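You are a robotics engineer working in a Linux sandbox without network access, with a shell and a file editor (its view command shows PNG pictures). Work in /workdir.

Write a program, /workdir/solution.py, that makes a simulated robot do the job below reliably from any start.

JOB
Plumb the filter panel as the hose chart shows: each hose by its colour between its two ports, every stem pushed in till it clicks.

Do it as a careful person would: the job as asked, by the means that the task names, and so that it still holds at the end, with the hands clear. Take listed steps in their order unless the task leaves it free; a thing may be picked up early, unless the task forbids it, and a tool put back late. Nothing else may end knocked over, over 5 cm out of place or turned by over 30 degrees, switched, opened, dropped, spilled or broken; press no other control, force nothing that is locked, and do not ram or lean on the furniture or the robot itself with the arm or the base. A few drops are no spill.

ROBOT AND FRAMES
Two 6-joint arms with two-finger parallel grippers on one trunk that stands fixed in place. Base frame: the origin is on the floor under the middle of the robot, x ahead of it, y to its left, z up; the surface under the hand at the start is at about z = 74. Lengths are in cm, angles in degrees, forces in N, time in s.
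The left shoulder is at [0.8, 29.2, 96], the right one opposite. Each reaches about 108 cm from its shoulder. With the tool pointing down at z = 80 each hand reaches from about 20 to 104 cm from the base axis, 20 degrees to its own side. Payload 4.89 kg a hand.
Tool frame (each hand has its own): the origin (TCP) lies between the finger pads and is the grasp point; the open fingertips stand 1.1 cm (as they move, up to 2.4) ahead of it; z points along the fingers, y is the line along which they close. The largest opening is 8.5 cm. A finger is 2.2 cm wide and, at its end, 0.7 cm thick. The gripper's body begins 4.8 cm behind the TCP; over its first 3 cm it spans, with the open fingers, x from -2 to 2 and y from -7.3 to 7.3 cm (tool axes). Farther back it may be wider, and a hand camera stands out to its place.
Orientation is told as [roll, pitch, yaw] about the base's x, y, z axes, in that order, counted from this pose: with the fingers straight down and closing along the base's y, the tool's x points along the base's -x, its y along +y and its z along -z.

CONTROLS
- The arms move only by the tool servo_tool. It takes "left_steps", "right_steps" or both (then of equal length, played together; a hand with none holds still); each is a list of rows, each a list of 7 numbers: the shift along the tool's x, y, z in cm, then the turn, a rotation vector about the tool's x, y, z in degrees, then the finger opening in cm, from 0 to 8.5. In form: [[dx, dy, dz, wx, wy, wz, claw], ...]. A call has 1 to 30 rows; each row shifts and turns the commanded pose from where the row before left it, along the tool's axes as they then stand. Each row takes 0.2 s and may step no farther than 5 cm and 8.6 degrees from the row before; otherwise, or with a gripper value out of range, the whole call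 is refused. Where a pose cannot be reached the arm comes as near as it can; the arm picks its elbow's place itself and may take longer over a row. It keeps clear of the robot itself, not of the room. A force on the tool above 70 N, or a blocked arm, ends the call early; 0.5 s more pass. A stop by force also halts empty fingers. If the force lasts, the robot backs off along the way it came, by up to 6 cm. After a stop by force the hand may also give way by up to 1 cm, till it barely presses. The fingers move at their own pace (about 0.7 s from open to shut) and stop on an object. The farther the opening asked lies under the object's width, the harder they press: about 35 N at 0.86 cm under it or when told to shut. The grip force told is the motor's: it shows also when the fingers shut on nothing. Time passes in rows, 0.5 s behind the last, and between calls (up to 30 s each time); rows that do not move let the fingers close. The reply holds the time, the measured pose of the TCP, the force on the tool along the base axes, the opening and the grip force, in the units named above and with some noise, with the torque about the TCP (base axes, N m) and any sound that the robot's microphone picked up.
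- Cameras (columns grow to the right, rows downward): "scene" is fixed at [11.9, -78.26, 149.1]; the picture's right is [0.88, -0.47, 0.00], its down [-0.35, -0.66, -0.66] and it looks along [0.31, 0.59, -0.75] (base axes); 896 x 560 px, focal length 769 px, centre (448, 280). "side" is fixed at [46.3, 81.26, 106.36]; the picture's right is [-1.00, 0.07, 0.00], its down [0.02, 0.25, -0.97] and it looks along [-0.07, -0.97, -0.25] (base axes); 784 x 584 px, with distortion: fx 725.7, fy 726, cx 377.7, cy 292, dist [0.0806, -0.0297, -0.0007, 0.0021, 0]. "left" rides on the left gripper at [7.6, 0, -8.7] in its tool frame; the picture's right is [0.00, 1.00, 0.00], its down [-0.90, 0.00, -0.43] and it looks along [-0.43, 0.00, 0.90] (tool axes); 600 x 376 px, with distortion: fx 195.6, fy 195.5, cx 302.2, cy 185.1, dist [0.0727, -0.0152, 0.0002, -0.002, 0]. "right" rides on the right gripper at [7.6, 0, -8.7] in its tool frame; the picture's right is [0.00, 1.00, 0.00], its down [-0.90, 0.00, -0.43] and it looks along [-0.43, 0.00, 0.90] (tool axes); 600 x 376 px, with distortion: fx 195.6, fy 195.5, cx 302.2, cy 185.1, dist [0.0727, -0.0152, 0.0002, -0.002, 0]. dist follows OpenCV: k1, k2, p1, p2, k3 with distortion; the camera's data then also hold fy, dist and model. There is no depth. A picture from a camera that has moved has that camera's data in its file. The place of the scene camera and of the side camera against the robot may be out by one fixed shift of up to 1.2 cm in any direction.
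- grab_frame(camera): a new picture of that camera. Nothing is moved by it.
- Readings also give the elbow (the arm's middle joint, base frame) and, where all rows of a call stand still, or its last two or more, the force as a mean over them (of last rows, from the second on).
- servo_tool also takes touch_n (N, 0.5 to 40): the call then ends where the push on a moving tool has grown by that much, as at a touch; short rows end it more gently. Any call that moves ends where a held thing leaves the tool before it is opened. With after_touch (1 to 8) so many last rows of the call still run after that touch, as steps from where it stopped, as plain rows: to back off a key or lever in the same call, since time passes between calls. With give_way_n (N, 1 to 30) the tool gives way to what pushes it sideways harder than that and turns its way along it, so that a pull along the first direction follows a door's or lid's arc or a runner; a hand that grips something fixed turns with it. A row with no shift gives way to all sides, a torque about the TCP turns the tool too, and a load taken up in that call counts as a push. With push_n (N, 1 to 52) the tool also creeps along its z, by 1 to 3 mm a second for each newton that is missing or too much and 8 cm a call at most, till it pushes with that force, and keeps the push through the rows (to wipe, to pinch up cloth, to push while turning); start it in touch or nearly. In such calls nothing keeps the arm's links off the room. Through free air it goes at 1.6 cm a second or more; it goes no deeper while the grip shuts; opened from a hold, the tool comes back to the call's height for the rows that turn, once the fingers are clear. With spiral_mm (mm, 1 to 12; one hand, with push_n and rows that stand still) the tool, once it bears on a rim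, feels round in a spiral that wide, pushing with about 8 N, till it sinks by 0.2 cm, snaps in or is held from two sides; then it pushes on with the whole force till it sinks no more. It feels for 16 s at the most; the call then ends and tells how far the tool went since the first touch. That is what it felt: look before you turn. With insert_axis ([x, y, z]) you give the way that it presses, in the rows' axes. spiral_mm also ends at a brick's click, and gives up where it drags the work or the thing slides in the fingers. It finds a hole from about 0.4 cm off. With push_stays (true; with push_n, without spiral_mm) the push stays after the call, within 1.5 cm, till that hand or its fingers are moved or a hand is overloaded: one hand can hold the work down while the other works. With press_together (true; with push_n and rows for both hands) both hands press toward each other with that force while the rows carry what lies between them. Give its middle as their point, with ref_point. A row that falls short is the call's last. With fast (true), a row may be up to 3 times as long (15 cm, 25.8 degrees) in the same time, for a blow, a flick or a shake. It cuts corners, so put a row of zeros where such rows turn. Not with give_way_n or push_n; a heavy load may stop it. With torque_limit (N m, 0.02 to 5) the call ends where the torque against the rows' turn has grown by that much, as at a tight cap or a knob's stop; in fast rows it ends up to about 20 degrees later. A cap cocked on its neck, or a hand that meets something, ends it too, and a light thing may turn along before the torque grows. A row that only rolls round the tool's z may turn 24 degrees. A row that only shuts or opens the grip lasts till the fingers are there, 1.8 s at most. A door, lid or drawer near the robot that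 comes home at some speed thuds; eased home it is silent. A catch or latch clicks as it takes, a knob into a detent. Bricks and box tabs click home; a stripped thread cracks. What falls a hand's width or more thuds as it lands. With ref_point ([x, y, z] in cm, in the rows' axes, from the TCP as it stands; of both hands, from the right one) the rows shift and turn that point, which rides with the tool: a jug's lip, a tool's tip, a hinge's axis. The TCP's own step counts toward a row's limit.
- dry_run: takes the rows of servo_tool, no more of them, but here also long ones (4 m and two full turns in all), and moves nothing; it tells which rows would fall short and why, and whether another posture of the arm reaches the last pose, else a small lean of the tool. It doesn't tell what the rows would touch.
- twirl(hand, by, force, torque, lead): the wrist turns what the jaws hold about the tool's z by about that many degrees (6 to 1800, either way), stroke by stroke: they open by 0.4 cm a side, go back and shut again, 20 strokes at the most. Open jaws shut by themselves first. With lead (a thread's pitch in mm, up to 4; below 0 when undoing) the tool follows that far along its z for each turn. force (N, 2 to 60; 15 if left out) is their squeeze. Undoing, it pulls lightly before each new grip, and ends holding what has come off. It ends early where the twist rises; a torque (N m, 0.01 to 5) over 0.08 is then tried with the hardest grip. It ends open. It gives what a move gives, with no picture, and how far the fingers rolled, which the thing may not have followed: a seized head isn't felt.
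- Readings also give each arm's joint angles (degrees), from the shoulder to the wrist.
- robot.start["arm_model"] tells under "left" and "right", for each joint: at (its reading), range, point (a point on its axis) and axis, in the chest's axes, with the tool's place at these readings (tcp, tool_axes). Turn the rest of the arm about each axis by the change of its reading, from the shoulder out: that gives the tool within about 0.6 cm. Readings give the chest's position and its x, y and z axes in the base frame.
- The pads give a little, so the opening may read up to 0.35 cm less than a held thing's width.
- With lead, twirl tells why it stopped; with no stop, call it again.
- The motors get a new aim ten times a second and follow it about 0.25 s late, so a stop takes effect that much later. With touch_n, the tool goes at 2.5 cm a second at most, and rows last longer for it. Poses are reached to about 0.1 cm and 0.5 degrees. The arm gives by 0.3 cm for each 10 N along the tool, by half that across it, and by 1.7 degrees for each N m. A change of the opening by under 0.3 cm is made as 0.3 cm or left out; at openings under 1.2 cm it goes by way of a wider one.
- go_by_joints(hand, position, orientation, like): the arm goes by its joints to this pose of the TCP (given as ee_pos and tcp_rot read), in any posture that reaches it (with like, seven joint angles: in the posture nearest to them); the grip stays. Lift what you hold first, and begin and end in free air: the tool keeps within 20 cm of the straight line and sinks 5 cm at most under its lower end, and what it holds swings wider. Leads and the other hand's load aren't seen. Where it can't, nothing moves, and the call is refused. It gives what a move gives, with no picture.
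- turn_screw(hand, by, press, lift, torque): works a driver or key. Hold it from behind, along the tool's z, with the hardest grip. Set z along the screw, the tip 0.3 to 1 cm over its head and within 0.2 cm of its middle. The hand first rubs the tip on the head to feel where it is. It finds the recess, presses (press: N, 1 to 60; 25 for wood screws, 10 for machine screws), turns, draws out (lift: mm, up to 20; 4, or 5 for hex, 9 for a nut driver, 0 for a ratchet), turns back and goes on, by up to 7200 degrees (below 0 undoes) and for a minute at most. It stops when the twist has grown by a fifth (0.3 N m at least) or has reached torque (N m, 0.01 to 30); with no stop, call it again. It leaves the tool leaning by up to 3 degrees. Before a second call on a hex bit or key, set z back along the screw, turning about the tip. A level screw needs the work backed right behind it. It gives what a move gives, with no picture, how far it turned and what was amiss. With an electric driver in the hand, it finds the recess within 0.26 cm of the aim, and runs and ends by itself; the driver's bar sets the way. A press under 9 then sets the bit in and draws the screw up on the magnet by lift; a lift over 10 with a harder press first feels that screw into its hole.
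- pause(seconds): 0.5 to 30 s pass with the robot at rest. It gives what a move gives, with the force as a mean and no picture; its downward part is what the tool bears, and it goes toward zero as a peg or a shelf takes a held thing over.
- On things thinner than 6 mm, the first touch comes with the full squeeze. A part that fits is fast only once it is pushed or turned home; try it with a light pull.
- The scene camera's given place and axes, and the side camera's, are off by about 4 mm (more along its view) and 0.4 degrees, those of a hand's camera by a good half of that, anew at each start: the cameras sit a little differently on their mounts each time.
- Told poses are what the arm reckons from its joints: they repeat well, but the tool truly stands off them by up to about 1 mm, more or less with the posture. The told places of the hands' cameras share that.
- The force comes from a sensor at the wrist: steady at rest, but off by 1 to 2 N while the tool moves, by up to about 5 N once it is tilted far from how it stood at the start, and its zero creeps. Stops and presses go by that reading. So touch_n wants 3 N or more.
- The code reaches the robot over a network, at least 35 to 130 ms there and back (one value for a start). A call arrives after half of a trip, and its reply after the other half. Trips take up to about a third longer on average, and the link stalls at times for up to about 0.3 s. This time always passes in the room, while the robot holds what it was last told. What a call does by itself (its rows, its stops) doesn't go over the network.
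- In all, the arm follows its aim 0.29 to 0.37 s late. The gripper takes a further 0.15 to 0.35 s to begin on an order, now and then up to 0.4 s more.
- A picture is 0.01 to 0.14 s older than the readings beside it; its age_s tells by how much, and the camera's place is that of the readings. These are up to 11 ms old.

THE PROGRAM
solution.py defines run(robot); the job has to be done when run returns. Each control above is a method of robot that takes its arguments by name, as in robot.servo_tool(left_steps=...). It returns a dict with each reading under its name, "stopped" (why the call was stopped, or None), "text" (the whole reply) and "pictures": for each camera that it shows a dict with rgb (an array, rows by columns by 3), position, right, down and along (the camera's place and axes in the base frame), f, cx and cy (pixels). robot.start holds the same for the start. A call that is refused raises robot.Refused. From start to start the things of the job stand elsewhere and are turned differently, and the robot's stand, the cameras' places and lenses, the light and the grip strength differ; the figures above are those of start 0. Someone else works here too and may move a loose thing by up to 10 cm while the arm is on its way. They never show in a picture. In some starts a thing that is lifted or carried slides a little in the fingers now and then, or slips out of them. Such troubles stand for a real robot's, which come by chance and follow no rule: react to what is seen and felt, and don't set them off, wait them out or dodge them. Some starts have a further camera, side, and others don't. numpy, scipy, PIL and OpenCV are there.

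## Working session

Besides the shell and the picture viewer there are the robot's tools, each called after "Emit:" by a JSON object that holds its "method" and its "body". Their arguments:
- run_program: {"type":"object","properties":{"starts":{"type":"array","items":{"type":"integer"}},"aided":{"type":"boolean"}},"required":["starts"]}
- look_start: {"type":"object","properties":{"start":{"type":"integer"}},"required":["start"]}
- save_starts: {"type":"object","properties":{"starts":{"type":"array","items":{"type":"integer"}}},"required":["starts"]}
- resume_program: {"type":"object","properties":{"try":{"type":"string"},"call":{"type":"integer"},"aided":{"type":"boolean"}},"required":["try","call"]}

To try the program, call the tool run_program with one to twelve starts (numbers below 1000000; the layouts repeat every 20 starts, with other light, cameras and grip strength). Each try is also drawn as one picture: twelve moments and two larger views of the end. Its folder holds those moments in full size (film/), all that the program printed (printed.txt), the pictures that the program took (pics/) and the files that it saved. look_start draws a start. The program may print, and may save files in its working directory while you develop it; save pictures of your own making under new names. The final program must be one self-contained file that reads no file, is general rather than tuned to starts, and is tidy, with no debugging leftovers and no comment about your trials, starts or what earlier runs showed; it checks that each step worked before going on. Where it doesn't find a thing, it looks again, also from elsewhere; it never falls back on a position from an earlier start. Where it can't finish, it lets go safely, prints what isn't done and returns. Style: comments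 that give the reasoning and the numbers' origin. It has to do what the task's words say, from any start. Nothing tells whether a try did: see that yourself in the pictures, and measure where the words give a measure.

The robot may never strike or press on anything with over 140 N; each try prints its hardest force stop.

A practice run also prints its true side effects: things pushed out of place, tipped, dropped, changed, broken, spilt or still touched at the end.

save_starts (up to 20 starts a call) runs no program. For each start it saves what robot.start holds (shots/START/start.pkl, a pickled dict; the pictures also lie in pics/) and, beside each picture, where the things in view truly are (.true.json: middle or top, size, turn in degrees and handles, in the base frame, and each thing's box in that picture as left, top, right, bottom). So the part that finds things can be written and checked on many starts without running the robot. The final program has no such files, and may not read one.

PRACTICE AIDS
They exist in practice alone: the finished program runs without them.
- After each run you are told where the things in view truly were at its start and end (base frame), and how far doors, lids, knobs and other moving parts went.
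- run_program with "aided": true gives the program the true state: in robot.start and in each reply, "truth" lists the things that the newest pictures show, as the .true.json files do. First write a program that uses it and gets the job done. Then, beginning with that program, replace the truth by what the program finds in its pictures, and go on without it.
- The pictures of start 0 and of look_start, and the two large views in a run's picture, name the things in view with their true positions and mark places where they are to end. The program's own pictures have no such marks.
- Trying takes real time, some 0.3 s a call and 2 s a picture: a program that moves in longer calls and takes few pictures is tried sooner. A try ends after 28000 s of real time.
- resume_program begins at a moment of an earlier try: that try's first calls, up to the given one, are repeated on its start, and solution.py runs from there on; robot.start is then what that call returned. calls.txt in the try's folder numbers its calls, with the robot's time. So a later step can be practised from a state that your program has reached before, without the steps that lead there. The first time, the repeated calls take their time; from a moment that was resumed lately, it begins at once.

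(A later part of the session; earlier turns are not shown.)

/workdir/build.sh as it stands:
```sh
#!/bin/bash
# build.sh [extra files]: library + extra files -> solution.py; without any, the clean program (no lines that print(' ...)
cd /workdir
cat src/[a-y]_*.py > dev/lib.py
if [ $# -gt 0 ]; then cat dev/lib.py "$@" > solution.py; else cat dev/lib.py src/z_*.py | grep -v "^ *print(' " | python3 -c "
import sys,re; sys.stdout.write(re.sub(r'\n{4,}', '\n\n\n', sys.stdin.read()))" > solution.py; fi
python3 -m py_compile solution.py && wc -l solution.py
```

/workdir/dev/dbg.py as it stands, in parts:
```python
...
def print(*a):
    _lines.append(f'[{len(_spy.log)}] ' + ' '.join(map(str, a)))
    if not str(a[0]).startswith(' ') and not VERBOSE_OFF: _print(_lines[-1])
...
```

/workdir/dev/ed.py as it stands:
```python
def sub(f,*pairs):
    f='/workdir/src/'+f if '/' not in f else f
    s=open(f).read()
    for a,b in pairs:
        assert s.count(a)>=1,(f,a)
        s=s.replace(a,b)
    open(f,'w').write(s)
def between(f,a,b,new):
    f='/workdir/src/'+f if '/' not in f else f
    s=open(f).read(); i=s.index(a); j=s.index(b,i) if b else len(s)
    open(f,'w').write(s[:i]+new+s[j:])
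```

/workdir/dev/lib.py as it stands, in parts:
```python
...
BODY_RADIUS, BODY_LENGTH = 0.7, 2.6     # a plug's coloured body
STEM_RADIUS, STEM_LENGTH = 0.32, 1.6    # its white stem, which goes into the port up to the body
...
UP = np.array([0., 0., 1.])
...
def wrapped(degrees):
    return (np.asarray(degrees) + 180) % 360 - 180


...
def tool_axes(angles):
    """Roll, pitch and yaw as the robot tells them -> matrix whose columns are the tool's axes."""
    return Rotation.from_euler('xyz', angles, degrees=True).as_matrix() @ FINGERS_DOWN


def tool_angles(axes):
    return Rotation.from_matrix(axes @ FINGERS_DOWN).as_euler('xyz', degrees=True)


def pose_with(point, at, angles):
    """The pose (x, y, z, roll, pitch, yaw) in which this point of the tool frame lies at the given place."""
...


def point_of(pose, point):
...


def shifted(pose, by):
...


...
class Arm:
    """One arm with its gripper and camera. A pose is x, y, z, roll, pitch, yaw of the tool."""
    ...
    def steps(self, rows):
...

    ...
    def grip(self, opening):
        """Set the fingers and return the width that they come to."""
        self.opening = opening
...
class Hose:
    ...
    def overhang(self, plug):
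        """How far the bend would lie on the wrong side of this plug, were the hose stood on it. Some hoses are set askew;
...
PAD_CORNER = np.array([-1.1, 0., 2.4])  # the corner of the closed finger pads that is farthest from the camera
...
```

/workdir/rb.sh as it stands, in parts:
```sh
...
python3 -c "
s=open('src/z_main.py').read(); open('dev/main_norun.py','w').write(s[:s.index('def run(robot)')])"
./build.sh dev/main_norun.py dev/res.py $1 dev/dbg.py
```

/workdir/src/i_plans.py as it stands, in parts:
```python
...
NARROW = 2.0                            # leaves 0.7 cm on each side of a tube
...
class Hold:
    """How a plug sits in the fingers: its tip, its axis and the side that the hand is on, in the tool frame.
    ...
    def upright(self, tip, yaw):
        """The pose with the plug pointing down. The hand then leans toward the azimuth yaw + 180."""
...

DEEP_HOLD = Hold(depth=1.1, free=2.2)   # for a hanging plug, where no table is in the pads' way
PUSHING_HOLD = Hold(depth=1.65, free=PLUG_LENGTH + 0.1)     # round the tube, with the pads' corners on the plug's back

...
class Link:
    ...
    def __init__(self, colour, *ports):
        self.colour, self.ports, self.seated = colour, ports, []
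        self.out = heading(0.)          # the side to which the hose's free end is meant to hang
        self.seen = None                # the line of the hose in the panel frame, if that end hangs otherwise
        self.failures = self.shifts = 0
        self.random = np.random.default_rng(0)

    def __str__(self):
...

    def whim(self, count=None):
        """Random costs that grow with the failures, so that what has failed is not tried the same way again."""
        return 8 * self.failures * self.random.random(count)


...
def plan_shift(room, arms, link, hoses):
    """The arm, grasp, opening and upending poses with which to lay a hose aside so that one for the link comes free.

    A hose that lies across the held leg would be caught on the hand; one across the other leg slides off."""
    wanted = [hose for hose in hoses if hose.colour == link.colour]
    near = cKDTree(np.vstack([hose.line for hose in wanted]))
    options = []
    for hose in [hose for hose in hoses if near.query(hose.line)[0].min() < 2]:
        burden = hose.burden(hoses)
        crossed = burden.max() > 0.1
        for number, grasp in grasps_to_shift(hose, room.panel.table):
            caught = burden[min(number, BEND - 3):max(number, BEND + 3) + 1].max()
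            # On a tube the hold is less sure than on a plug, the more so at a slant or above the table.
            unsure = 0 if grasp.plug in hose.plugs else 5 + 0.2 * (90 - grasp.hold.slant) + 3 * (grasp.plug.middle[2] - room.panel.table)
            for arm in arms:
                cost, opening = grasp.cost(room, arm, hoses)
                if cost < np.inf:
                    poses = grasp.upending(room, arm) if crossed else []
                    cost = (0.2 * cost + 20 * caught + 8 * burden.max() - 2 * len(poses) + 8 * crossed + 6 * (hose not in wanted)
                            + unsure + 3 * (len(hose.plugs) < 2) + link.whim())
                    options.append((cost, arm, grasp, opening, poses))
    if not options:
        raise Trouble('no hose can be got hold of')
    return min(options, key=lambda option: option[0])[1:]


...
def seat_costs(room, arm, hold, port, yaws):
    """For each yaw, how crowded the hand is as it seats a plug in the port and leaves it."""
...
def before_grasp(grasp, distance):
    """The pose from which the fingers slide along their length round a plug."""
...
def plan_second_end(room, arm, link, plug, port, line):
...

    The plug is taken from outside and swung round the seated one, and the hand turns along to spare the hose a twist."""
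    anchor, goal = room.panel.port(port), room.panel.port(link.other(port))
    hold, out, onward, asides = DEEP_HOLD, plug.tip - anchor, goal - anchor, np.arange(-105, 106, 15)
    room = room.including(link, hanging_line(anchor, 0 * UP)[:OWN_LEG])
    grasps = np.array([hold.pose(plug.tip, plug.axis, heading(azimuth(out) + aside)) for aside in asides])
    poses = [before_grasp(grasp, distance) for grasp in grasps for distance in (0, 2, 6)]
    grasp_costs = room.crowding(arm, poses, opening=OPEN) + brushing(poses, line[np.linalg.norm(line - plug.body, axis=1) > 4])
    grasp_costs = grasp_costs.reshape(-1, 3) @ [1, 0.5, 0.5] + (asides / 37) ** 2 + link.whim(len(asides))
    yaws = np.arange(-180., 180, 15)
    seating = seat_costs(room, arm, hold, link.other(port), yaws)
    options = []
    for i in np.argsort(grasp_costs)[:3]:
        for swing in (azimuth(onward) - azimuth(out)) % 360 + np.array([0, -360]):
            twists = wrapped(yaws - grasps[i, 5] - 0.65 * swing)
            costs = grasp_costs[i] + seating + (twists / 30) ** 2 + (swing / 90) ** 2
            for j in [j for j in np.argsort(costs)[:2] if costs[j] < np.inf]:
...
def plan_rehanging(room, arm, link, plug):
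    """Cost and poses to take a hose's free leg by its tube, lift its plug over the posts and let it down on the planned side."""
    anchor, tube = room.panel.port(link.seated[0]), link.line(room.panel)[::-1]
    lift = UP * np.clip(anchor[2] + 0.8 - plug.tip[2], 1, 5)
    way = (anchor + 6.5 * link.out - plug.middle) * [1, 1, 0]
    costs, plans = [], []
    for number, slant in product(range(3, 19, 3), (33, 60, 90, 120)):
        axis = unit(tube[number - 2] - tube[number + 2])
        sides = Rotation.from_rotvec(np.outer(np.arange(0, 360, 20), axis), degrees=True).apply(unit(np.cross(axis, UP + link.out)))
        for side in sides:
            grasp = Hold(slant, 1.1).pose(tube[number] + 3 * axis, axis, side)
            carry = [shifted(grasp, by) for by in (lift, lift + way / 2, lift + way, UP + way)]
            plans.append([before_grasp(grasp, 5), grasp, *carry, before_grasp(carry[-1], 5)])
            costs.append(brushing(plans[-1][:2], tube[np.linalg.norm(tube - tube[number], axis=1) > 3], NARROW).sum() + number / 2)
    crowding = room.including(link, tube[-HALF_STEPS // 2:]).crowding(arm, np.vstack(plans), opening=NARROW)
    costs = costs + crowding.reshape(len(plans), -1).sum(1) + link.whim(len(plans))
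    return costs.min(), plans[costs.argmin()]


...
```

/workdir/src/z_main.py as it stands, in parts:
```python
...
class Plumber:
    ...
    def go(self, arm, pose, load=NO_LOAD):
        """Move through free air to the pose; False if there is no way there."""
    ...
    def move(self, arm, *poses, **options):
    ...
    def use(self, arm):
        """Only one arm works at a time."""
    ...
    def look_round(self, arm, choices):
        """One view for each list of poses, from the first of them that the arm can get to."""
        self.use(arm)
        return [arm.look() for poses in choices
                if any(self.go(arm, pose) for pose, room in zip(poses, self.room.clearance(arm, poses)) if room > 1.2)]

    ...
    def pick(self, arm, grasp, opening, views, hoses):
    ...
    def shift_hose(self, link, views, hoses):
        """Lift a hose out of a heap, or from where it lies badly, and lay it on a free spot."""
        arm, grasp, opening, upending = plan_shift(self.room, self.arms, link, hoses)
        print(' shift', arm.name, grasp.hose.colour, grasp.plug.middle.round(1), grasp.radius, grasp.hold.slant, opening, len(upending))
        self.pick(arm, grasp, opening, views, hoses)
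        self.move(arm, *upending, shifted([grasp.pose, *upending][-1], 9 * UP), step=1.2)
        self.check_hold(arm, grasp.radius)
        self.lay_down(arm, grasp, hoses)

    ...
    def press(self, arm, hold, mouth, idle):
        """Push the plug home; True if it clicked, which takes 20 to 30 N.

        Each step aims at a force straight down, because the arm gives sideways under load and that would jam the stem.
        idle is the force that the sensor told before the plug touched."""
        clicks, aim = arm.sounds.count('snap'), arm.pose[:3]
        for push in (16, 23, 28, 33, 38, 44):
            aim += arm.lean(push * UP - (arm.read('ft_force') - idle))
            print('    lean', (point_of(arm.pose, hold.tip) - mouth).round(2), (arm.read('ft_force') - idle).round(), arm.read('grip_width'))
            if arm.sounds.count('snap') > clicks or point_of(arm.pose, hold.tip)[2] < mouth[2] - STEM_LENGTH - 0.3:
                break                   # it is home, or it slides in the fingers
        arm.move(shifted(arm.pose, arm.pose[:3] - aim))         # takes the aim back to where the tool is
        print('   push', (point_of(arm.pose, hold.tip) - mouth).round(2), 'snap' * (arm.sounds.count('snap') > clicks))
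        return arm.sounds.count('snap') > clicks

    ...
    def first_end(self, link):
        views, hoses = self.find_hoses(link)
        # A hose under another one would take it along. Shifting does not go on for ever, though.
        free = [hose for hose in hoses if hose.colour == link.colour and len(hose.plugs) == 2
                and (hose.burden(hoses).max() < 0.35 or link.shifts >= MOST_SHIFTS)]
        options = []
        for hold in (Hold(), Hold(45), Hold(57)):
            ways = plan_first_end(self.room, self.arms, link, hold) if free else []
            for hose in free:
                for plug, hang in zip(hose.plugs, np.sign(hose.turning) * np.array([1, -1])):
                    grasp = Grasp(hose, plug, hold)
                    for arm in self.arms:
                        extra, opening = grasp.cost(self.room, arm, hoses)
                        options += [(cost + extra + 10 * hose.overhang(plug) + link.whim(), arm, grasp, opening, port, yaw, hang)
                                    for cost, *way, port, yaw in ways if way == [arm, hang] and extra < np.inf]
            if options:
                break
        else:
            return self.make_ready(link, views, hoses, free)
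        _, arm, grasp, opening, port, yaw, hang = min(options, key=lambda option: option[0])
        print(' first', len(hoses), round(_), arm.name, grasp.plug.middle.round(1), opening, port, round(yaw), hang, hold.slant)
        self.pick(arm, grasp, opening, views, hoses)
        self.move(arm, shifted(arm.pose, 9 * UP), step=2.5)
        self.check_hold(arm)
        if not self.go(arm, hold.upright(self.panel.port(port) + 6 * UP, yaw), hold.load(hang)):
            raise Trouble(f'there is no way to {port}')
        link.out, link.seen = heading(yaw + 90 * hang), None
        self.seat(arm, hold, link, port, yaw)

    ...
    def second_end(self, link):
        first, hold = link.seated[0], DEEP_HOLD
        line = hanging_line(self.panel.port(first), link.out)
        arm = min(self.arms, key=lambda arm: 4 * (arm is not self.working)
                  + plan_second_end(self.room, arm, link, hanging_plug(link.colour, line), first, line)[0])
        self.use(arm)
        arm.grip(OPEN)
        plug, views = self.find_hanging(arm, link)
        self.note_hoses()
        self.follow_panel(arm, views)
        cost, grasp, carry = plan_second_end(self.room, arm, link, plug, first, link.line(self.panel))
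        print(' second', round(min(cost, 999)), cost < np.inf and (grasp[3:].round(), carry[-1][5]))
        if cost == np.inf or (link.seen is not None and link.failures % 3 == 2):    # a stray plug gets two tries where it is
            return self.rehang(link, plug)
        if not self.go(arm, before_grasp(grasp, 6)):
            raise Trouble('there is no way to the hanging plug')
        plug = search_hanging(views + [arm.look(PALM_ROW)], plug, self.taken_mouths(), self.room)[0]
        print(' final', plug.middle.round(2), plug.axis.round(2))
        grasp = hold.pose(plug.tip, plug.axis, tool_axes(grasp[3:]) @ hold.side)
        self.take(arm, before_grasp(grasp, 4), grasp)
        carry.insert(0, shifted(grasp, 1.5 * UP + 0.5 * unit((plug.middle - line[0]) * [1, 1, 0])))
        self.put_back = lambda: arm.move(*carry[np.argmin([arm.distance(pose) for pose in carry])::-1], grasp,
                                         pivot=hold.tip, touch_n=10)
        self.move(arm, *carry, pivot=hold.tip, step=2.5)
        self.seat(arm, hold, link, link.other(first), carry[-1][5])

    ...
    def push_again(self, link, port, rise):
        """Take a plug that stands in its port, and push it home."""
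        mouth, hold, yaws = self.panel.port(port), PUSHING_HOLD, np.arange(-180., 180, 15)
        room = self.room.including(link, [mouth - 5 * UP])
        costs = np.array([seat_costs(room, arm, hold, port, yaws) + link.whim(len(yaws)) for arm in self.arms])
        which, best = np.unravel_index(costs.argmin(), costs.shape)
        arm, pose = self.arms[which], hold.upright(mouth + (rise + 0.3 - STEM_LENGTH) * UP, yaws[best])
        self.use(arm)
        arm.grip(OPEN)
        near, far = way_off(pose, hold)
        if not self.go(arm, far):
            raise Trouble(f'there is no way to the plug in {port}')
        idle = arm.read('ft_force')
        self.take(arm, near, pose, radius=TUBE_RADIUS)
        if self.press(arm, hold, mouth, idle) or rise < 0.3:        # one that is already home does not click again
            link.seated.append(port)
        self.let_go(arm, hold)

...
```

View /workdir/v/a.png

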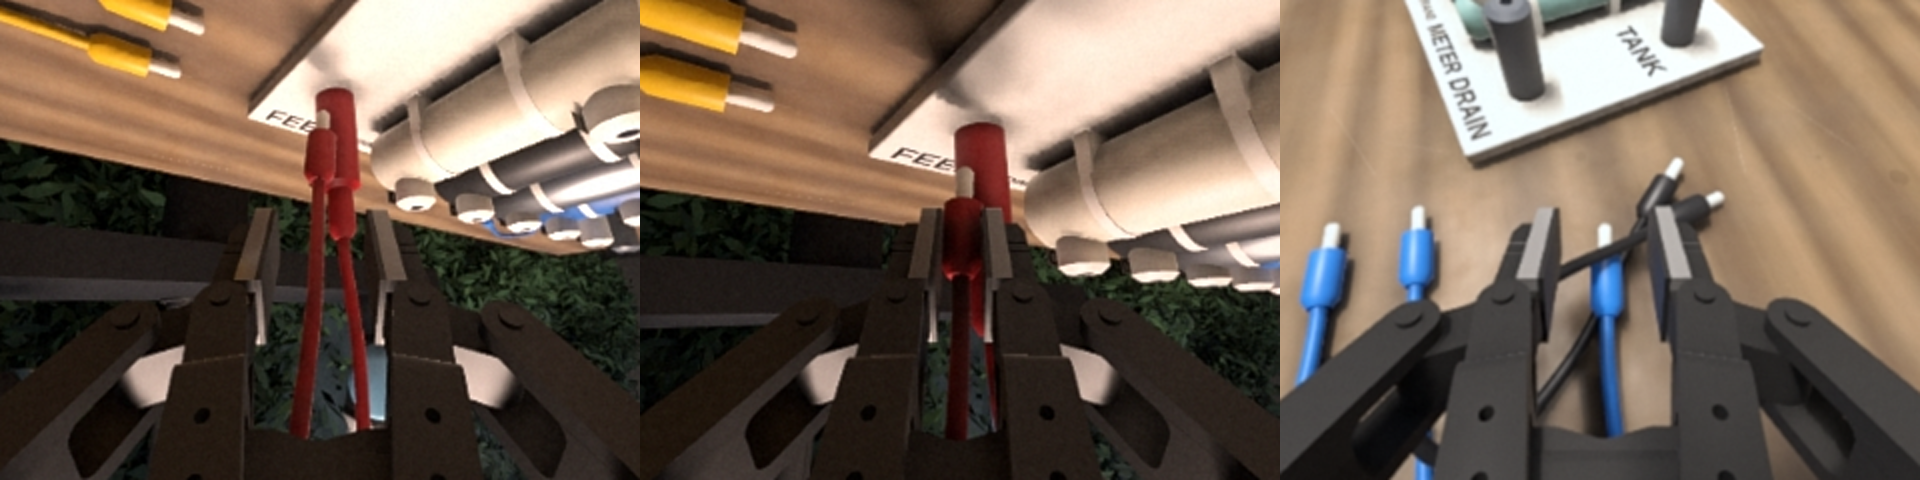

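```bash
cd /workdir; python3 - <<'E'
import sys; sys.path.insert(0,'dev')
from ed import sub
sub('src/z_main.py',
("""        clicks, aim = arm.sounds.count('snap'), arm.pose[:3]
""","""        clicks, aim, heights = arm.sounds.count('snap'), arm.pose[:3], []
"""),
("""            if arm.sounds.count('snap') > clicks or point_of(arm.pose, hold.tip)[2] < mouth[2] - STEM_LENGTH - 0.3:
                break                   # it is home, or it slides in the fingers
        arm.move(shifted(arm.pose, arm.pose[:3] - aim))         # takes the aim back to where the tool is
""","""            heights.append(point_of(arm.pose, hold.tip)[2])
            if arm.sounds.count('snap') > clicks or arm.reading['stopped'] or heights[0] - heights[-1] > 0.45:
                break                   # so much way without a click means that the plug slides in the fingers
        if not arm.reading['stopped']:  # take the aim back to where the tool is; a stop has done that already
            arm.move(shifted(arm.pose, arm.pose[:3] - aim))
"""),
("10 * hose.overhang(plug) + link.whim(), arm,","10 * hose.overhang(plug) + link.whim(grasp.pose), arm,"),
("""        self.pick(arm, grasp, opening, views, hoses)
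        self.move(arm, shifted(arm.pose, 9 * UP), step=2.5)
""","""        link.attempts.append(grasp.pose)
        self.pick(arm, grasp, opening, views, hoses)
        self.move(arm, shifted(arm.pose, 9 * UP), step=2.5)
"""),
("""        self.pick(arm, grasp, opening, views, hoses)
        self.move(arm, *upending,""","""        link.attempts.append(grasp.pose)
        self.pick(arm, grasp, opening, views, hoses)
        self.move(arm, *upending,"""),
("""        if not self.go(arm, before_grasp(grasp, 6)):
""","""        link.attempts.append(grasp)
        if not self.go(arm, before_grasp(grasp, 6)):
"""),
("""        self.use(arm)
        arm.grip(NARROW)
""","""        link.attempts.append(grasp)
        self.use(arm)
        arm.grip(NARROW)
"""),
("""        costs = np.array([seat_costs(room, arm, hold, port, yaws) + link.whim(len(yaws)) for arm in self.arms])
        which, best = np.unravel_index(costs.argmin(), costs.shape)
        arm, pose = self.arms[which], hold.upright(mouth + (rise + 0.3 - STEM_LENGTH) * UP, yaws[best])
""","""        poses = np.array([hold.upright(mouth + (rise + 0.3 - STEM_LENGTH) * UP, yaw) for yaw in yaws])
        costs = np.array([seat_costs(room, arm, hold, port, yaws) + link.whim(poses) for arm in self.arms])
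        which, best = np.unravel_index(costs.argmin(), costs.shape)
        arm, pose = self.arms[which], poses[best]
        link.attempts.append(pose)
"""))
sub('src/i_plans.py',
("""DEEP_HOLD = Hold(depth=1.1, free=2.2)   # for a hanging plug, where no table is in the pads' way
""","""# For a hanging plug: no table is in the pads' way, but its tube bulges toward the wrist, which needs 3 degrees more.
DEEP_HOLD = Hold(36., depth=1.1, free=2.2)
"""),
("""        self.failures = self.shifts = 0
""","""        self.failures = self.shifts = 0
        self.attempts = []              # the hand's poses for the grasps that were begun
"""),
('''    def whim(self, count=None):
        """Random costs that grow with the failures, so that what has failed is not tried the same way again."""
        return 8 * self.failures * self.random.random(count)
''','''    def whim(self, poses):
        """Costs that keep a failed grasp from being repeated: one for each earlier attempt within about 1 cm and
        10 degrees of a pose, and a random one that grows with the failures."""
        repeats = sum(np.linalg.norm(wrapped(poses - pose) / np.repeat([1, 10], 3), axis=-1) < 1.2 for pose in self.attempts)
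        return 15 * repeats + 8 * self.failures * self.random.random(poses.shape[:-1])
'''),
("3 * (len(hose.plugs) < 2) + link.whim())","3 * (len(hose.plugs) < 2) + link.whim(grasp.pose))"),
("link.whim(len(asides))","link.whim(grasps)"),
("link.whim(len(plans))","link.whim(np.array(plans)[:, 1])"))
E
grep -n "whim" src/*.py; cat dev/x2.py; cat rb.sh
```

```text
src/i_plans.py:92:    def whim(self, poses):
src/i_plans.py:166:                            + unsure + 3 * (len(hose.plugs) < 2) + link.whim(grasp.pose))
src/i_plans.py:243:    grasp_costs = grasp_costs.reshape(-1, 3) @ [1, 0.5, 0.5] + (asides / 37) ** 2 + link.whim(grasps)
src/i_plans.py:279:    costs = costs + crowding.reshape(len(plans), -1).sum(1) + link.whim(np.array(plans)[:, 1])
src/z_main.py:321:                        options += [(cost + extra + 10 * hose.overhang(plug) + link.whim(grasp.pose), arm, grasp, opening, port, yaw, hang)
src/z_main.py:459:        costs = np.array([seat_costs(room, arm, hold, port, yaws) + link.whim(poses) for arm in self.arms])
def run(robot):
    p = restore(robot, '042_start27', [0,1,2,'MEMBRANE IN'], {3: -45}, 0)
    p.links = p.links[:4]; p.work()
#!/bin/bash
# rb.sh experiment.py : build for resume_program
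cd /workdir
python3 -c "
s=open('src/z_main.py').read(); open('dev/main_norun.py','w').write(s[:s.index('def run(robot)')])"
./build.sh dev/main_norun.py dev/res.py $1 dev/dbg.py
```

```bash
cd /workdir; cat > dev/faults.py <<'E'

# development only: drops and off-centre grasps of my own making
import zlib
_F = {}
def _plan():
    if not _F:
        rnd = np.random.default_rng(zlib.crc32(_spy.r.start['pictures']['scene']['rgb'].tobytes()))
        _F.update(rnd=rnd, first=0, second=0, takes=0, drop1=set(rnd.choice(np.arange(1, 9), 2, replace=False)), drop2={int(rnd.integers(1, 8))},
                  slides=set(rnd.choice(np.arange(1, 17), 4, replace=False)))
    return _F
_servo = Arm.servo
def servo(self, rows, **options):
    F = _plan(); names = []; f = sys._getframe(1)
    while f: names.append(f.f_code.co_name); f = f.f_back
    kind = None
    if self.opening == 0 and len(rows) >= 8 and 'seat' not in names and 'recover' not in names:
        if 'first_end' in names and 'go' in names and 'make_ready' not in names and F.get('armed'): kind = 'first'
        elif 'second_end' in names and 'rehang' not in names and F.get('armed'): kind = 'second'
    if kind:
        F['armed'] = False; F[kind] += 1
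        if F[kind] in F['drop1' if kind == 'first' else 'drop2']:
            k = int(F['rnd'].integers(0, len(rows) - 3)); steps = self.steps(rows)
            for row in steps[f'{self.name}_steps'][k:k + 6]: row[6] = 4.
            print('FAULT drop', kind, k, len(rows))
            self.reading = self.robot.servo_tool(**steps, **options)
            self.sounds += f" {self.reading.get('heard') or ''}"
            return self.reading['stopped']
    return _servo(self, rows, **options)
Arm.servo = servo
_take = Plumber.take
def take(self, arm, *poses, radius=BODY_RADIUS):
    F = _plan(); who = sys._getframe(1).f_code.co_name
    if radius == BODY_RADIUS:
        F['takes'] += 1; F['armed'] = True
        if F['takes'] in F['slides']:
            A = tool_axes(poses[-1][3:]); hold = Hold(); u = F['rnd'].uniform(-1, 1, 3)
            by = A @ (0.7 * u[0] * hold.axis + (0.45 * u[1] if who == 'second_end' else 0.1 * abs(u[1])) * hold.side)
            turn = A @ Rotation.from_euler('y', 7 * u[2], degrees=True).as_matrix()
            poses = [pose_with(PAD_CORNER, point_of(p, PAD_CORNER) + by, tool_angles(turn)) for p in poses]
            print('FAULT slide', who, u.round(2))
    return _take(self, arm, *poses, radius=radius)
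Plumber.take = take
E
./build.sh src/z_main.py dev/dbg.py dev/faults.py
```

```text
1876 solution.py
```

Emit:
{"method": "run_program", "body": {"starts": [60,66,69,71,73,75], "aided": true}}

```text
start 60: the program ran to its end; ended at 1288 s after 840 calls; force stops 0; side effects: none; picture: runs/051_start60/film.png
truly, at the start (base frame, cm): red hose middle [33.3, 30.3, 74.4]; red hose plug middle [30.8, 21.5, 74.7], turned 4.0 degrees; red hose plug middle [34.8, 21.3, 74.7], turned 173.0 degrees; yellow hose middle [40.6, 25.2, 74.4]; yellow hose plug middle [38.5, 16.3, 74.7], turned 5.0 degrees; yellow hose plug middle [42.5, 16.3, 74.7], turned 174.0 degrees; yellow hose middle [51.3, 30.3, 74.4]; yellow hose plug middle [47.6, 22.0, 74.7], turned -5.0 degrees; yellow hose plug middle [51.5, 21.2, 74.7], turned 163.0 degrees; yellow hose middle [65.6, 23.7, 74.4]; yellow hose plug middle [65.1, 14.5, 74.7], turned 15.0 degrees; yellow hose plug middle [69.0, 15.2, 74.7], turned -176.0 degrees; blue hose middle [32.4, -48.6, 74.4]; blue hose plug middle [32.4, -39.4, 74.7], turned 7.0 degrees; blue hose plug middle [36.3, -40.3, 74.7], turned 139.0 degrees; blue hose middle [47.0, -49.9, 74.4]
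truly, at the end (base frame, cm): red hose middle [44.1, 5.2, 90.2]; red hose plug middle [38.3, 7.9, 81.7], turned -138.0 degrees; red hose plug middle [49.7, 2.5, 81.7], turned -174.0 degrees; yellow hose middle [44.3, 0.1, 89.7]; yellow hose plug middle [50.0, -3.5, 81.7], turned -138.0 degrees; yellow hose plug middle [38.6, 1.9, 81.7], turned 128.0 degrees; yellow hose middle [44.9, -6.4, 90.2]; yellow hose plug middle [38.9, -4.1, 81.7], turned -159.0 degrees; yellow hose plug middle [50.3, -9.5, 81.7], turned -135.0 degrees; yellow hose middle [44.4, -12.0, 89.7]; yellow hose plug middle [39.1, -10.1, 81.7], turned -12.0 degrees; yellow hose plug middle [50.6, -15.5, 81.7], turned 44.0 degrees; blue hose middle [45.6, -23.9, 89.3]; blue hose plug middle [39.7, -22.0, 81.7], turned -1.0 degrees; blue hose plug middle [51.1, -27.5, 81.7], turned 68.0 degrees; blue hose middle [48.2, -18.0, 89.9]
real 1596

start 66: the program ran to its end; ended at 2029 s after 1488 calls; force stops 0; side effects: none; picture: runs/051_start66/film.png
truly, at the start (base frame, cm): red hose middle [31.1, 35.1, 74.4]; red hose plug middle [27.1, 26.9, 74.7], turned -7.0 degrees; red hose plug middle [31.0, 25.9, 74.7], turned 162.0 degrees; yellow hose middle [40.4, 35.0, 74.4]; yellow hose plug middle [38.0, 26.2, 74.7], turned 3.0 degrees; yellow hose plug middle [42.0, 26.0, 74.7], turned 172.0 degrees; yellow hose middle [50.2, 33.2, 74.4]; yellow hose plug middle [47.5, 24.5, 74.7], turned 1.0 degrees; yellow hose plug middle [51.4, 24.1, 74.7], turned 169.0 degrees; yellow hose middle [68.2, 29.6, 74.4]; yellow hose plug middle [66.8, 20.6, 74.7], turned 10.0 degrees; yellow hose plug middle [70.8, 20.9, 74.7], turned 178.0 degrees; blue hose middle [37.0, -42.5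, 74.4]; blue hose plug middle [31.5, -35.2, 74.7], turned 44.0 degrees; blue hose plug middle [35.1, -33.6, 74.7], turned 178.0 degrees; blue hose middle [44.1, -40.9, 74.4]
truly, at the end (base frame, cm): red hose middle [39.7, 10.0, 90.3]; red hose plug middle [33.6, 11.5, 81.7], turned -94.0 degrees; red hose plug middle [45.8, 8.0, 81.7], turned -105.0 degrees; yellow hose middle [43.5, -7.4, 89.8]; yellow hose plug middle [49.5, -9.6, 81.7], turned -153.0 degrees; yellow hose plug middle [37.4, -6.1, 81.7], turned 162.0 degrees; yellow hose middle [42.5, -1.6, 90.2]; yellow hose plug middle [36.2, -0.2, 81.7], turned -152.0 degrees; yellow hose plug middle [48.3, -3.7, 81.7], turned -137.0 degrees; yellow hose middle [40.9, 4.7, 89.7]; yellow hose plug middle [47.0, 2.2, 81.7], turned -128.0 degrees; yellow hose plug middle [34.9, 5.6, 81.7], turned 137.0 degrees; blue hose middle [46.9, -12.6, 90.3]; blue hose plug middle [50.8, -15.4, 81.7], turned 148.0 degrees; blue hose plug middle [44.1, -10.8, 81.7], turned 105.0 degrees; blue hose middle [46.0, -19.2, 90.1]
real 2443

start 69: the program ran to its end; ended at 1138 s after 758 calls; force stops 0; side effects: none; picture: runs/051_start69/film.png
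truly, at the start (base frame, cm): red hose middle [42.7, 45.9, 74.4]; red hose plug middle [43.2, 36.7, 74.7], turned 22.0 degrees; red hose plug middle [47.1, 37.8, 74.7], turned -169.0 degrees; yellow hose middle [54.0, 45.8, 74.4]; yellow hose plug middle [52.6, 36.8, 74.7], turned 10.0 degrees; yellow hose plug middle [56.6, 37.0, 74.7], turned 178.0 degrees; yellow hose middle [64.5, 43.5, 74.4]; yellow hose plug middle [62.5, 34.6, 74.7], turned 6.0 degrees; yellow hose plug middle [66.5, 34.6, 74.7], turned 174.0 degrees; yellow hose middle [85.5, 33.0, 74.4]; yellow hose plug middle [81.2, 25.0, 74.7], turned -10.0 degrees; yellow hose plug middle [85.0, 23.9, 74.7], turned 158.0 degrees; blue hose middle [41.8, -30.5, 74.4]; blue hose plug middle [42.7, -21.3, 74.7], turned 1.0 degrees; blue hose plug middle [46.5, -22.6, 74.7], turned 133.0 degrees; blue hose middle [55.8, -30.6, 74.4]
truly, at the end (base frame, cm): red hose middle [66.0, 19.8, 90.3]; red hose plug middle [60.7, 23.3, 81.7], turned -112.0 degrees; red hose plug middle [71.0, 16.0, 81.7], turned -128.0 degrees; yellow hose middle [65.3, 14.5, 89.7]; yellow hose plug middle [70.2, 10.0, 81.7], turned -148.0 degrees; yellow hose plug middle [60.0, 17.4, 81.7], turned 127.0 degrees; yellow hose middle [63.7, 2.7, 89.7]; yellow hose plug middle [68.7, -1.9, 81.7], turned -146.0 degrees; yellow hose plug middle [58.4, 5.5, 81.7], turned 113.0 degrees; yellow hose middle [64.7, 7.8, 90.1]; yellow hose plug middle [59.2, 11.4, 81.7], turned 160.0 degrees; yellow hose plug middle [69.4, 4.1, 81.7], turned 172.0 degrees; blue hose middle [62.1, -9.6, 90.2]; blue hose plug middle [67.1, -13.8, 81.7], turned 113.0 degrees; blue hose plug middle [56.8, -6.4, 81.7], turned 87.0 degrees; blue hose middle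 [66.0, -3.7, 89.8]
real 1408

start 71: the program ran to its end; ended at 1268 s after 814 calls; force stops 0; side effects: none; picture: runs/051_start71/film.png
truly, at the start (base frame, cm): red hose middle [44.6, 38.4, 74.4]; red hose plug middle [41.0, 30.1, 74.7], turned -4.0 degrees; red hose plug middle [44.9, 29.3, 74.7], turned 164.0 degrees; yellow hose middle [55.4, 46.5, 74.4]; yellow hose plug middle [54.2, 37.5, 74.7], turned 11.0 degrees; yellow hose plug middle [58.2, 37.8, 74.7], turned 179.0 degrees; yellow hose middle [64.5, 41.3, 74.4]; yellow hose plug middle [62.0, 32.5, 74.7], turned 3.0 degrees; yellow hose plug middle [66.0, 32.3, 74.7], turned 171.0 degrees; yellow hose middle [73.1, 41.0, 74.4]; yellow hose plug middle [70.9, 32.2, 74.7], turned 5.0 degrees; yellow hose plug middle [74.9, 32.1, 74.7], turned 173.0 degrees; blue hose middle [48.5, -34.6, 74.4]; blue hose plug middle [46.8, -25.6, 74.7], turned 17.0 degrees; blue hose plug middle [50.8, -25.7, 74.7], turned 149.0 degrees; blue hose middle [56.7, -32.9, 74.4]
truly, at the end (base frame, cm): red hose middle [58.8, 19.4, 90.2]; red hose plug middle [53.1, 22.0, 81.7], turned -45.0 degrees; red hose plug middle [64.7, 17.0, 81.7], turned -85.0 degrees; yellow hose middle [60.3, 7.8, 90.2]; yellow hose plug middle [54.1, 10.0, 81.7], turned 174.0 degrees; yellow hose plug middle [65.7, 5.0, 81.7], turned -158.0 degrees; yellow hose middle [60.4, 2.1, 89.9]; yellow hose plug middle [66.2, -1.0, 81.7], turned -163.0 degrees; yellow hose plug middle [54.6, 4.0, 81.7], turned 125.0 degrees; yellow hose middle [59.4, 14.3, 89.7]; yellow hose plug middle [65.2, 11.0, 81.7], turned -129.0 degrees; yellow hose plug middle [53.6, 16.0, 81.7], turned 145.0 degrees; blue hose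 middle [61.5, -9.9, 90.3]; blue hose plug middle [67.2, -12.9, 81.7], turned 107.0 degrees; blue hose plug middle [55.6, -7.9, 81.7], turned 84.0 degrees; blue hose middle [63.6, -4.1, 89.8]
real 1628

start 73: the program ran to its end; ended at 1383 s after 991 calls; force stops 0; side effects: none; picture: runs/051_start73/film.png
truly, at the start (base frame, cm): red hose middle [62.4, 38.2, 74.4]; red hose plug middle [59.1, 29.7, 74.7], turned -2.0 degrees; red hose plug middle [63.1, 29.1, 74.7], turned 167.0 degrees; yellow hose middle [73.2, 38.9, 74.4]; yellow hose plug middle [68.9, 30.9, 74.7], turned -10.0 degrees; yellow hose plug middle [72.7, 29.8, 74.7], turned 159.0 degrees; yellow hose middle [79.7, 36.6, 74.4]; yellow hose plug middle [77.8, 27.8, 74.7], turned 177.0 degrees; yellow hose plug middle [81.8, 27.6, 74.7], turned 174.0 degrees; yellow hose middle [86.7, 40.2, 74.4]; yellow hose plug middle [86.6, 31.0, 74.7], turned 17.0 degrees; yellow hose plug middle [90.5, 31.9, 74.7], turned -172.0 degrees; blue hose middle [59.9, -36.9, 74.4]; blue hose plug middle [57.0, -28.3, 74.7], turned 26.0 degrees; blue hose plug middle [61.0, -27.8, 74.7], turned 157.0 degrees; blue hose middle [75.6, -37.6, 74.4]
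truly, at the end (base frame, cm): red hose middle [81.7, 14.7, 90.0]; red hose plug middle [86.1, 10.2, 81.7], turned -5.0 degrees; red hose plug middle [76.6, 18.5, 81.7], turned -68.0 degrees; yellow hose middle [81.0, 9.0, 89.3]; yellow hose plug middle [84.8, 4.4, 81.7], turned -50.0 degrees; yellow hose plug middle [75.3, 12.6, 81.7], turned -143.0 degrees; yellow hose middle [79.5, 3.1, 89.2]; yellow hose plug middle [83.5, -1.5, 81.7], turned -69.0 degrees; yellow hose plug middle [74.0, 6.8, 81.7], turned -144.0 degrees; yellow hose middle [96.9, 16.2, 75.6]; yellow hose plug middle [93.4, 8.0, 74.8], turned -23.0 degrees; yellow hose plug middle [92.1, 8.8, 74.8], turned -29.0 degrees; blue hose middle [79.3, -9.6, 90.5]; blue hose plug middle [80.9, -13.2, 81.7], turned 6.0 degrees; blue hose plug middle [76.8, -6.1, 81.7], turned -11.0 degrees; blue hose middle [75.1, -14.5, 90.2]
real 1600

start 75: the program ran to its end; ended at 1754 s after 1183 calls; force stops 0; side effects: none; picture: runs/051_start75/film.png
truly, at the start (base frame, cm): red hose middle [49.1, 26.9, 74.4]; red hose plug middle [48.7, 17.8, 74.7], turned 16.0 degrees; red hose plug middle [52.6, 18.5, 74.7], turned -175.0 degrees; yellow hose middle [60.1, 37.5, 74.4]; yellow hose plug middle [58.9, 28.5, 74.7], turned 11.0 degrees; yellow hose plug middle [62.9, 28.8, 74.7], turned 179.0 degrees; yellow hose middle [68.5, 37.4, 74.4]; yellow hose plug middle [66.8, 28.5, 74.7], turned 8.0 degrees; yellow hose plug middle [70.8, 28.6, 74.7], turned 176.0 degrees; yellow hose middle [84.4, 38.6, 74.4]; yellow hose plug middle [79.5, 30.9, 74.7], turned -14.0 degrees; yellow hose plug middle [83.3, 29.6, 74.7], turned 155.0 degrees; blue hose middle [50.4, -26.4,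 74.4]; blue hose plug middle [51.6, -17.6, 74.7], turned -19.0 degrees; blue hose plug middle [53.6, -18.1, 74.7], turned 167.0 degrees; blue hose middle [55.4, -34.7, 74.4]
truly, at the end (base frame, cm): red hose middle [68.6, 14.8, 89.6]; red hose plug middle [62.9, 18.5, 81.7], turned 80.0 degrees; red hose plug middle [74.5, 13.3, 81.7], turned -43.0 degrees; yellow hose middle [69.8, -1.0, 89.6]; yellow hose plug middle [64.2, 0.5, 81.7], turned -52.0 degrees; yellow hose plug middle [75.8, -4.6, 81.7], turned 54.0 degrees; yellow hose middle [69.7, 4.0, 90.2]; yellow hose plug middle [75.3, 1.4, 81.7], turned 23.0 degrees; yellow hose plug middle [63.8, 6.5, 81.7], turned 16.0 degrees; yellow hose middle [69.5, 10.3, 90.0]; yellow hose plug middle [74.9, 7.4, 81.7], turned 22.0 degrees; yellow hose plug middle [63.4, 12.5, 81.7], turned -38.0 degrees; blue hose middle [71.0, -13.6, 90.3]; blue hose plug middle [76.6, -16.6, 81.7], turned 77.0 degrees; blue hose plug middle [65.1, -11.4, 81.7], turned 72.0 degrees; blue hose middle [73.5, -7.2, 89.9]
real 2181
```

```bash
cd /workdir/runs; cat > ../dev/story.sh <<'E'
#!/bin/bash
# story.sh RUN: faults, troubles, surveys and shifts in short
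grep -v "review\|cands\|lean\| tap \|found\| panel \| rim \| feel \| pick \| final \| hanging \|##\| second [0-9]" /workdir/runs/$1/lines.txt | sed -E "s/ push \[.*\] snap/*/; s/(red|yellow|blue|black) hose [A-Z ]+ - [A-Z ]+:/!!/; s/np.float64//g; s/'//g; s/ +/ /g; s/FAULT/F/" | cut -c1-${2:-90} | tr '\n' '|' | sed -E 's/\|\[[0-9]+\] \*/ */g' | fold -w 4000; echo
E
chmod +x ../dev/story.sh; for r in 051_start73 051_start66; do echo "== $r"; ../dev/story.sh $r; done; grep -c snap 051_*/lines.txt; grep "Not done\|Traceback" 051_*/lines.txt
```

```text
== 051_start73
[46] survey 1 [(red, 2, 0.0), (yellow, 2, 0.0), (yellow, 2, 0.0), (yellow, 2, 0.0)]|[46] first 4 25 left [63.3 29.1 74.8] 3.0 FEED 107 1.0 33.0 * *|[118] survey 1 [(yellow, 2, 0.0), (yellow, 2, 0.0), (yellow, 2, 0.0)]|[118] first 3 37 left [72.9 29.8 74.9] 3.0 SEDIMENT OUT 32 1.0 33.0 * *|[188] survey 1 [(yellow, 2, 0.0), (yellow, 2, 0.0)]|[188] first 2 37 left [81.9 27.5 74.8] 3.0 CARBON OUT 32 1.0 33.0 * *|[256] survey 1 [(yellow, 2, 0.0)]|[256] first 1 39 left [86.7 30.8 74.9] 3.0 MEMBRANE IN 32 -1.0 33.0|[266] F drop first 12 23|[267] !! the fingers are 0.0 cm apart instead of 1.4|[297] survey 0 []|[315] survey 1 []|[335] survey -1 [(blue, 2, 0.0), (blue, 2, 0.0), (black, 2, 0.0)]|[335] !! no hose of that colour is to be seen|[369] survey 1 [(yellow, 2, 0.0)]|[369] !! no hose can be got hold of|[404] survey 1 [(yellow, 2, 0.0)]|[404] !! no hose can be got hold of|[441] survey -1 [(blue, 2, 0.0), (blue, 2, 0.0), (black, 2, 0.0)]|[441] first 3 30 right [ 61. -27.7 74.8] 3.0 PURE -13 -1.0 33.0 * *|[509] survey -1 [(blue, 2, 0.0), (black, 2, 0.0)]|[509] first 2 26 right [ 71.5 -29.4 74.7] 3.0 TANK 62 1.0 33.0|[519] F drop first 15 27|[520] !! the fingers are 0.0 cm apart instead of 1.4|[550] survey 0 [(blue, 2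, 1.0)]|[550] shift right blue [ 78.8 -22. 77.6] 0.7 75 3.0 4|[555] !! the fingers met something on their way|[584] survey 0 [(blue, 2, 1.0)]|[584] shift right blue [ 84.3 -24.2 76.3] 0.3 90 2.2 3|[595] lay [ 1.3 -37.3 -4.8] [ 0. 0. 72.]|[614] survey 0 [(black, 1, 0.0)]|[632] survey -1 [(blue, 2, 0.0), (black, 2, 0.0)]|[632] shift right blue [ 65. -42.1 74.4] 0.3 90 2.2 0|[642] lay [ -7.5 -44.7 -4.8] [ 0. 0. 83.]|[664] survey -1 [(blue, 2, 0.0), (black, 2, 0.0)]|[664] first 2 32 right [ 62.4 -30.2 74.7] 3.0 TANK 122 1.0 33.0 *|[698] F slide second_end [-0.96 0.97 -0.49]|[702] !! the fingers are 0.5 cm apart instead of 1.4 *|[763] survey -1 [(black, 2, 0.0)]|[763] first 1 27 right [ 85.4 -28.1 74.8] 3.0 DRAIN 62 1.0 33.0 *|[797] F slide second_end [ 0.69 -0.21 -0.98]|[804] !! the plug does not go into WASTE *|[867] survey 1 [(yellow, 2, 0.0)]|[867] !! no hose can be got hold of|[902] survey 1 [(yellow, 2, 0.0)]|[902] !! no hose can be got hold of|[937] survey 1 [(yellow, 2, 0.0)]|[937] !! no hose can be got hold of|[972] survey 1 [(yellow, 2, 0.0)]|[972] !! no hose can be got hold of|[991] Not done: yellow hose PUMP OUT - MEMBRANE IN|
== 051_start66
[43] survey 1 [(yellow, 2, 0.0), (red, 2, 0.0), (yellow, 2, 0.0), (yellow, 2, 0.0)]|[43] first 4 26 left [27.1 26.7 74.8] 3.0 FEED 87 -1.0 33.0 *|[74] F slide second_end [0.63 0.76 0.43] *|[105] survey 1 [(yellow, 2, 0.0), (yellow, 2, 0.0), (yellow, 2, 0.0)]|[105] first 3 35 left [66.9 20.5 74.8] 3.0 CARBON IN 57 -1.0 33.0 * *|[172] survey 1 [(yellow, 2, 0.0), (yellow, 2, 0.0)]|[172] first 2 42 left [47.5 24.4 74.8] 3.0 CARBON OUT 27 -1.0 33.0 * *|[235] survey 1 [(yellow, 2, 0.0)]|[235] first 1 38 left [38. 26.1 74.8] 3.0 MEMBRANE IN 57 -1.0 33.0|[245] F drop first 16 22|[246] !! the fingers are 4.0 cm apart instead of 1.4|[282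] survey 0 [(yellow, 2, 0.0)]|[282] first 1 62 left [63. 6.5 74.8] 2.2 MEMBRANE IN 57 -1.0 45 * *|[354] survey 0 [(blue, 1, 1.0), (blue, 1, 1.0), (blue, 1, 0.0)]|[354] shift right blue [ 46. -32. 74.8] 0.7 55 3.0 0|[365] lay [ -1.7 -36.5 -4.4] [ 0. 35. 36.]|[387] survey 0 [(blue, 1, 1.0), (blue, 1, 1.0)]|[387] shift right blue [ 31.7 -35.3 74.8] 0.7 33 3.0 4|[395] !! the right arm did not get through: it fell short|[399] lay [ 6.5 -43.2 -4.7] [ 0. 57. -157.]|[438] survey 0 []|[456] survey -1 [(blue, 2, 0.0), (blue, 2, 0.9), (black, 1, 1.0)]|[456] first 3 40 right [ 61.3 -44.6 74.8] 3.0 METER IN 162 1.0 33.0 *|[493] !! the fingers are 0.5 cm apart instead of 1.4|[523] closer PUMP IN 3 -0.13648343665423113|[533] closer PURE 3 0.7801496708732287|[547] push [ 0.21 0.05 -1.2 ] |[578] traced 4 [ 44.2 -11.2 82.4] [-0.03 -0.17 -0.99]|[584] strayed 10 0.22 [ 44.05 -11.09 82.27]|[584] rehang right 6.8 [ 44. -12.7 91. -15.6 -41.2 132.4] [ 48.9 -23.3 92. -15.6 -41.2 132 *|[642] survey -1 [(blue, 2, 1.0), (black, 1, 1.0)]|[642] shift right blue [ 56.1 -35.2 75.3] 0.3 90 2.2 2|[653] lay [ 1.7 -51.2 -4.8] [ 0. 0. -116.]|[675] survey -1 [(blue, 2, 1.0), (black, 2, 1.0)]|[675] shift right blue [ 60.2 -43.4 74.8] 0.7 55 3.0 4|[686] lay [ -2.6 -28.7 -4.4] [ 0. 35. -82.]|[708] survey -1 [(blue, 2, 0.0), (black, 2, 0.0)]|[708] first 2 26 right [ 41.6 -32.7 74.7] 3.0 TANK 87 1.0 33.0|[718] F drop first 19 30|[720] !! the fingers are 0.0 cm apart instead of 1.4|[756] survey 0 []|[774] survey -1 [(blue, 2, 1.0), (black, 2, 0.0)]|[774] shift right blue [ 61.1 -26.6 78.9] 0.3 90 2.2 4|[784] lay [ 5. -49.1 -4.8] [ 0. 0. -102.]|[806] survey -1 [(blue, 2, 0.0), (black, 2, 0.0)]|[806] spread [ 58.5 -46.8 76.5 0. 0. 76.9]|[830] survey -1 [(blue, 2, 0.4), (black, 2, 1.0)]|[830] shift right blue [ 40. -47.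 74.4] 0.3 90 2.2 4|[840] lay [ 2.3 -48. -4.8] [ 0. 0. 63.]|[862] survey -1 [(blue, 2, 0.8), (black, 2, 0.0)]|[862] shift right black [ 53.4 -32.2 74.7] 0.7 55 3.0 0|[873] lay [ -5.2 -28.7 -4.4] [ 0. 35. -76.]|[895] survey -1 [(blue, 2, 0.8), (black, 2, 0.0)]|[895] spread [ 53. -51.5 76.5 0. 0. -110.8]|[919] survey -1 [(blue, 2, 1.0), (black, 2, 0.0)]|[919] spread [ 54.5 -52.2 76.5 0. 0. 77. ]|[943] survey -1 [(blue, 2, 1.0), (black, 2, 0.0)]|[943] shift right blue [ 52.8 -54.1 74.4] 0.3 90 2.2 4|[954] lay [ 0.2 -52.1 -4.8] [ 0. 0. 38.]|[976] survey -1 [(black, 2, 0.0), (blue, 1, 0.0)]|[976] shift right black [ 52. -32.5 74.7] 0.7 55 3.0 0|[987] lay [ 0.7 -28.8 -4.4] [ 0. 35. -88.]|[1009] survey -1 [(black, 2, 0.0), (blue, 1, 0.0)]|[1009] shift right black [ 49.7 -30.7 74.8] 0.7 55 3.0 0|[1020] lay [ -2.4 -28.8 -4.4] [ -0. 35. -81.]|[1042] survey -1 [(black, 2, 0.0), (blue, 1, 0.0)]|[1042] shift right black [ 46.3 -31.2 74.8] 0.7 55 2.2 0|[1053] lay [ -3.5 -28.8 -4.4] [ -0. 35. -74.]|[1075] survey -1 [(black, 2, 0.0), (blue, 1, 0.0)]|[1075] spread [ 44.4 -34.4 76.5 0. 0. -80.2]|[1099] survey -1 [(black, 2, 0.0), (blue, 1, 0.0)]|[1099] shift right black [ 40.4 -32.3 74.8] 0.7 55 3.0 0|[1110] lay [ -8.2 -34.7 -4.4] [ 0. 35. -69.]|[1132] survey -1 [(black, 2, 0.0), (blue, 1, 0.0)]|[1132] shift right black [ 41.6 -38.5 74.7] 0.7 55 3.0 0|[1143] lay [ -3.3 -28.8 -4.4] [ -0. 35. -75.]|[1165] survey -1 [(black, 2, 0.0), (blue, 1, 0.0)]|[1165] shift right black [ 45.4 -31.6 74.8] 0.7 75 3.0 0|[1176] lay [ 1.2 -28.2 -4.3] [ 0. 15. -78.]|[1198] 
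survey -1 [(black, 2, 0.0), (blue, 1, 0.0)]|[1198] shift right black [ 52.6 -29.8 74.7] 0.7 33 3.0 0|[1209] lay [ -3.3 -29.1 -4.7] [ -0. 57. -75.]|[1231] survey -1 [(black, 2, 0.0), (blue, 1, 0.0)]|[1231] shift right black [ 45.4 -31.5 74.8] 0.7 33 2.2 0|[1242] lay [ -3.5 -29.1 -4.7] [ -0. 57. -74.]|[1264] survey -1 [(black, 2, 0.0), (blue, 1, 0.0)]|[1264] shift right black [ 42.7 -37.6 74.4] 0.3 90 2.2 0|[1274] lay [ 4.8 -32.8 -4.8] [ 0. 0. -86.]|[1296] survey -1 [(black, 2, 0.0), (blue, 1, 0.0)]|[1296] shift right blue [ 57. -53.9 74.4] 0.3 65 2.2 0|[1306] lay [ 2.3 -50.3 -4.5] [ 0. 25. -109.]|[1328] survey -1 [(black, 2, 0.0), (blue, 2, 0.0)]|[1328] spread [ 55.9 -54.5 76.5 0. 0. 71.4]|[1352] survey -1 [(blue, 2, 0.0), (black, 2, 0.0)]|[1352] first 2 64 right [ 56.5 -41.1 74.8] 3.0 TANK 132 1.0 33.0 * *|[1417] survey -1 [(black, 2, 0.0)]|[1417] first 1 87 right [ 51. -29.3 74.8] 3.0 DRAIN 57 1.0 33.0 * *|
051_start60/lines.txt:14
051_start66/lines.txt:14
051_start69/lines.txt:14
051_start71/lines.txt:14
051_start73/lines.txt:12
051_start75/lines.txt:14
051_start73/lines.txt:[991] Not done: yellow hose PUMP OUT - MEMBRANE IN
```

```bash
cd /workdir/dev; python3 sv.py 051_start66:1009 051_start66:1132 051_start66:943 051_start73:369; cd ..; python3 - <<'E'
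import cv2,numpy as np
a=cv2.imread('v/a.png'); b=cv2.imread('v/b.png'); b=cv2.resize(b,(a.shape[1],int(b.shape[0]*a.shape[1]/b.shape[1])))
cv2.imwrite('v/c.png',np.vstack([a,b]))
E
```

```text
051_start66:1009 [('black', 0.67, [[49.7, -30.7, 74.8], [44.4, -31.3, 74.8]]), ('blue', 0.84, [[66.7, -49.6, 74.8]])]
051_start66:1132 [('black', 0.67, [[41.6, -38.5, 74.7], [46.2, -37.1, 74.7]]), ('blue', 0.83, [[66.7, -49.6, 74.8]])]
051_start66:943 [('blue', 0.84, [[55.9, -39.1, 74.8], [53.9, -39.6, 74.9]]), ('black', 0.63, [[43.7, -31.9, 74.7], [52.6, -32.3, 74.7]])]
051_start73:369 [('yellow', 0.65, [[93.3, 7.7, 75.1], [92.1, 8.6, 75.1]])]
```

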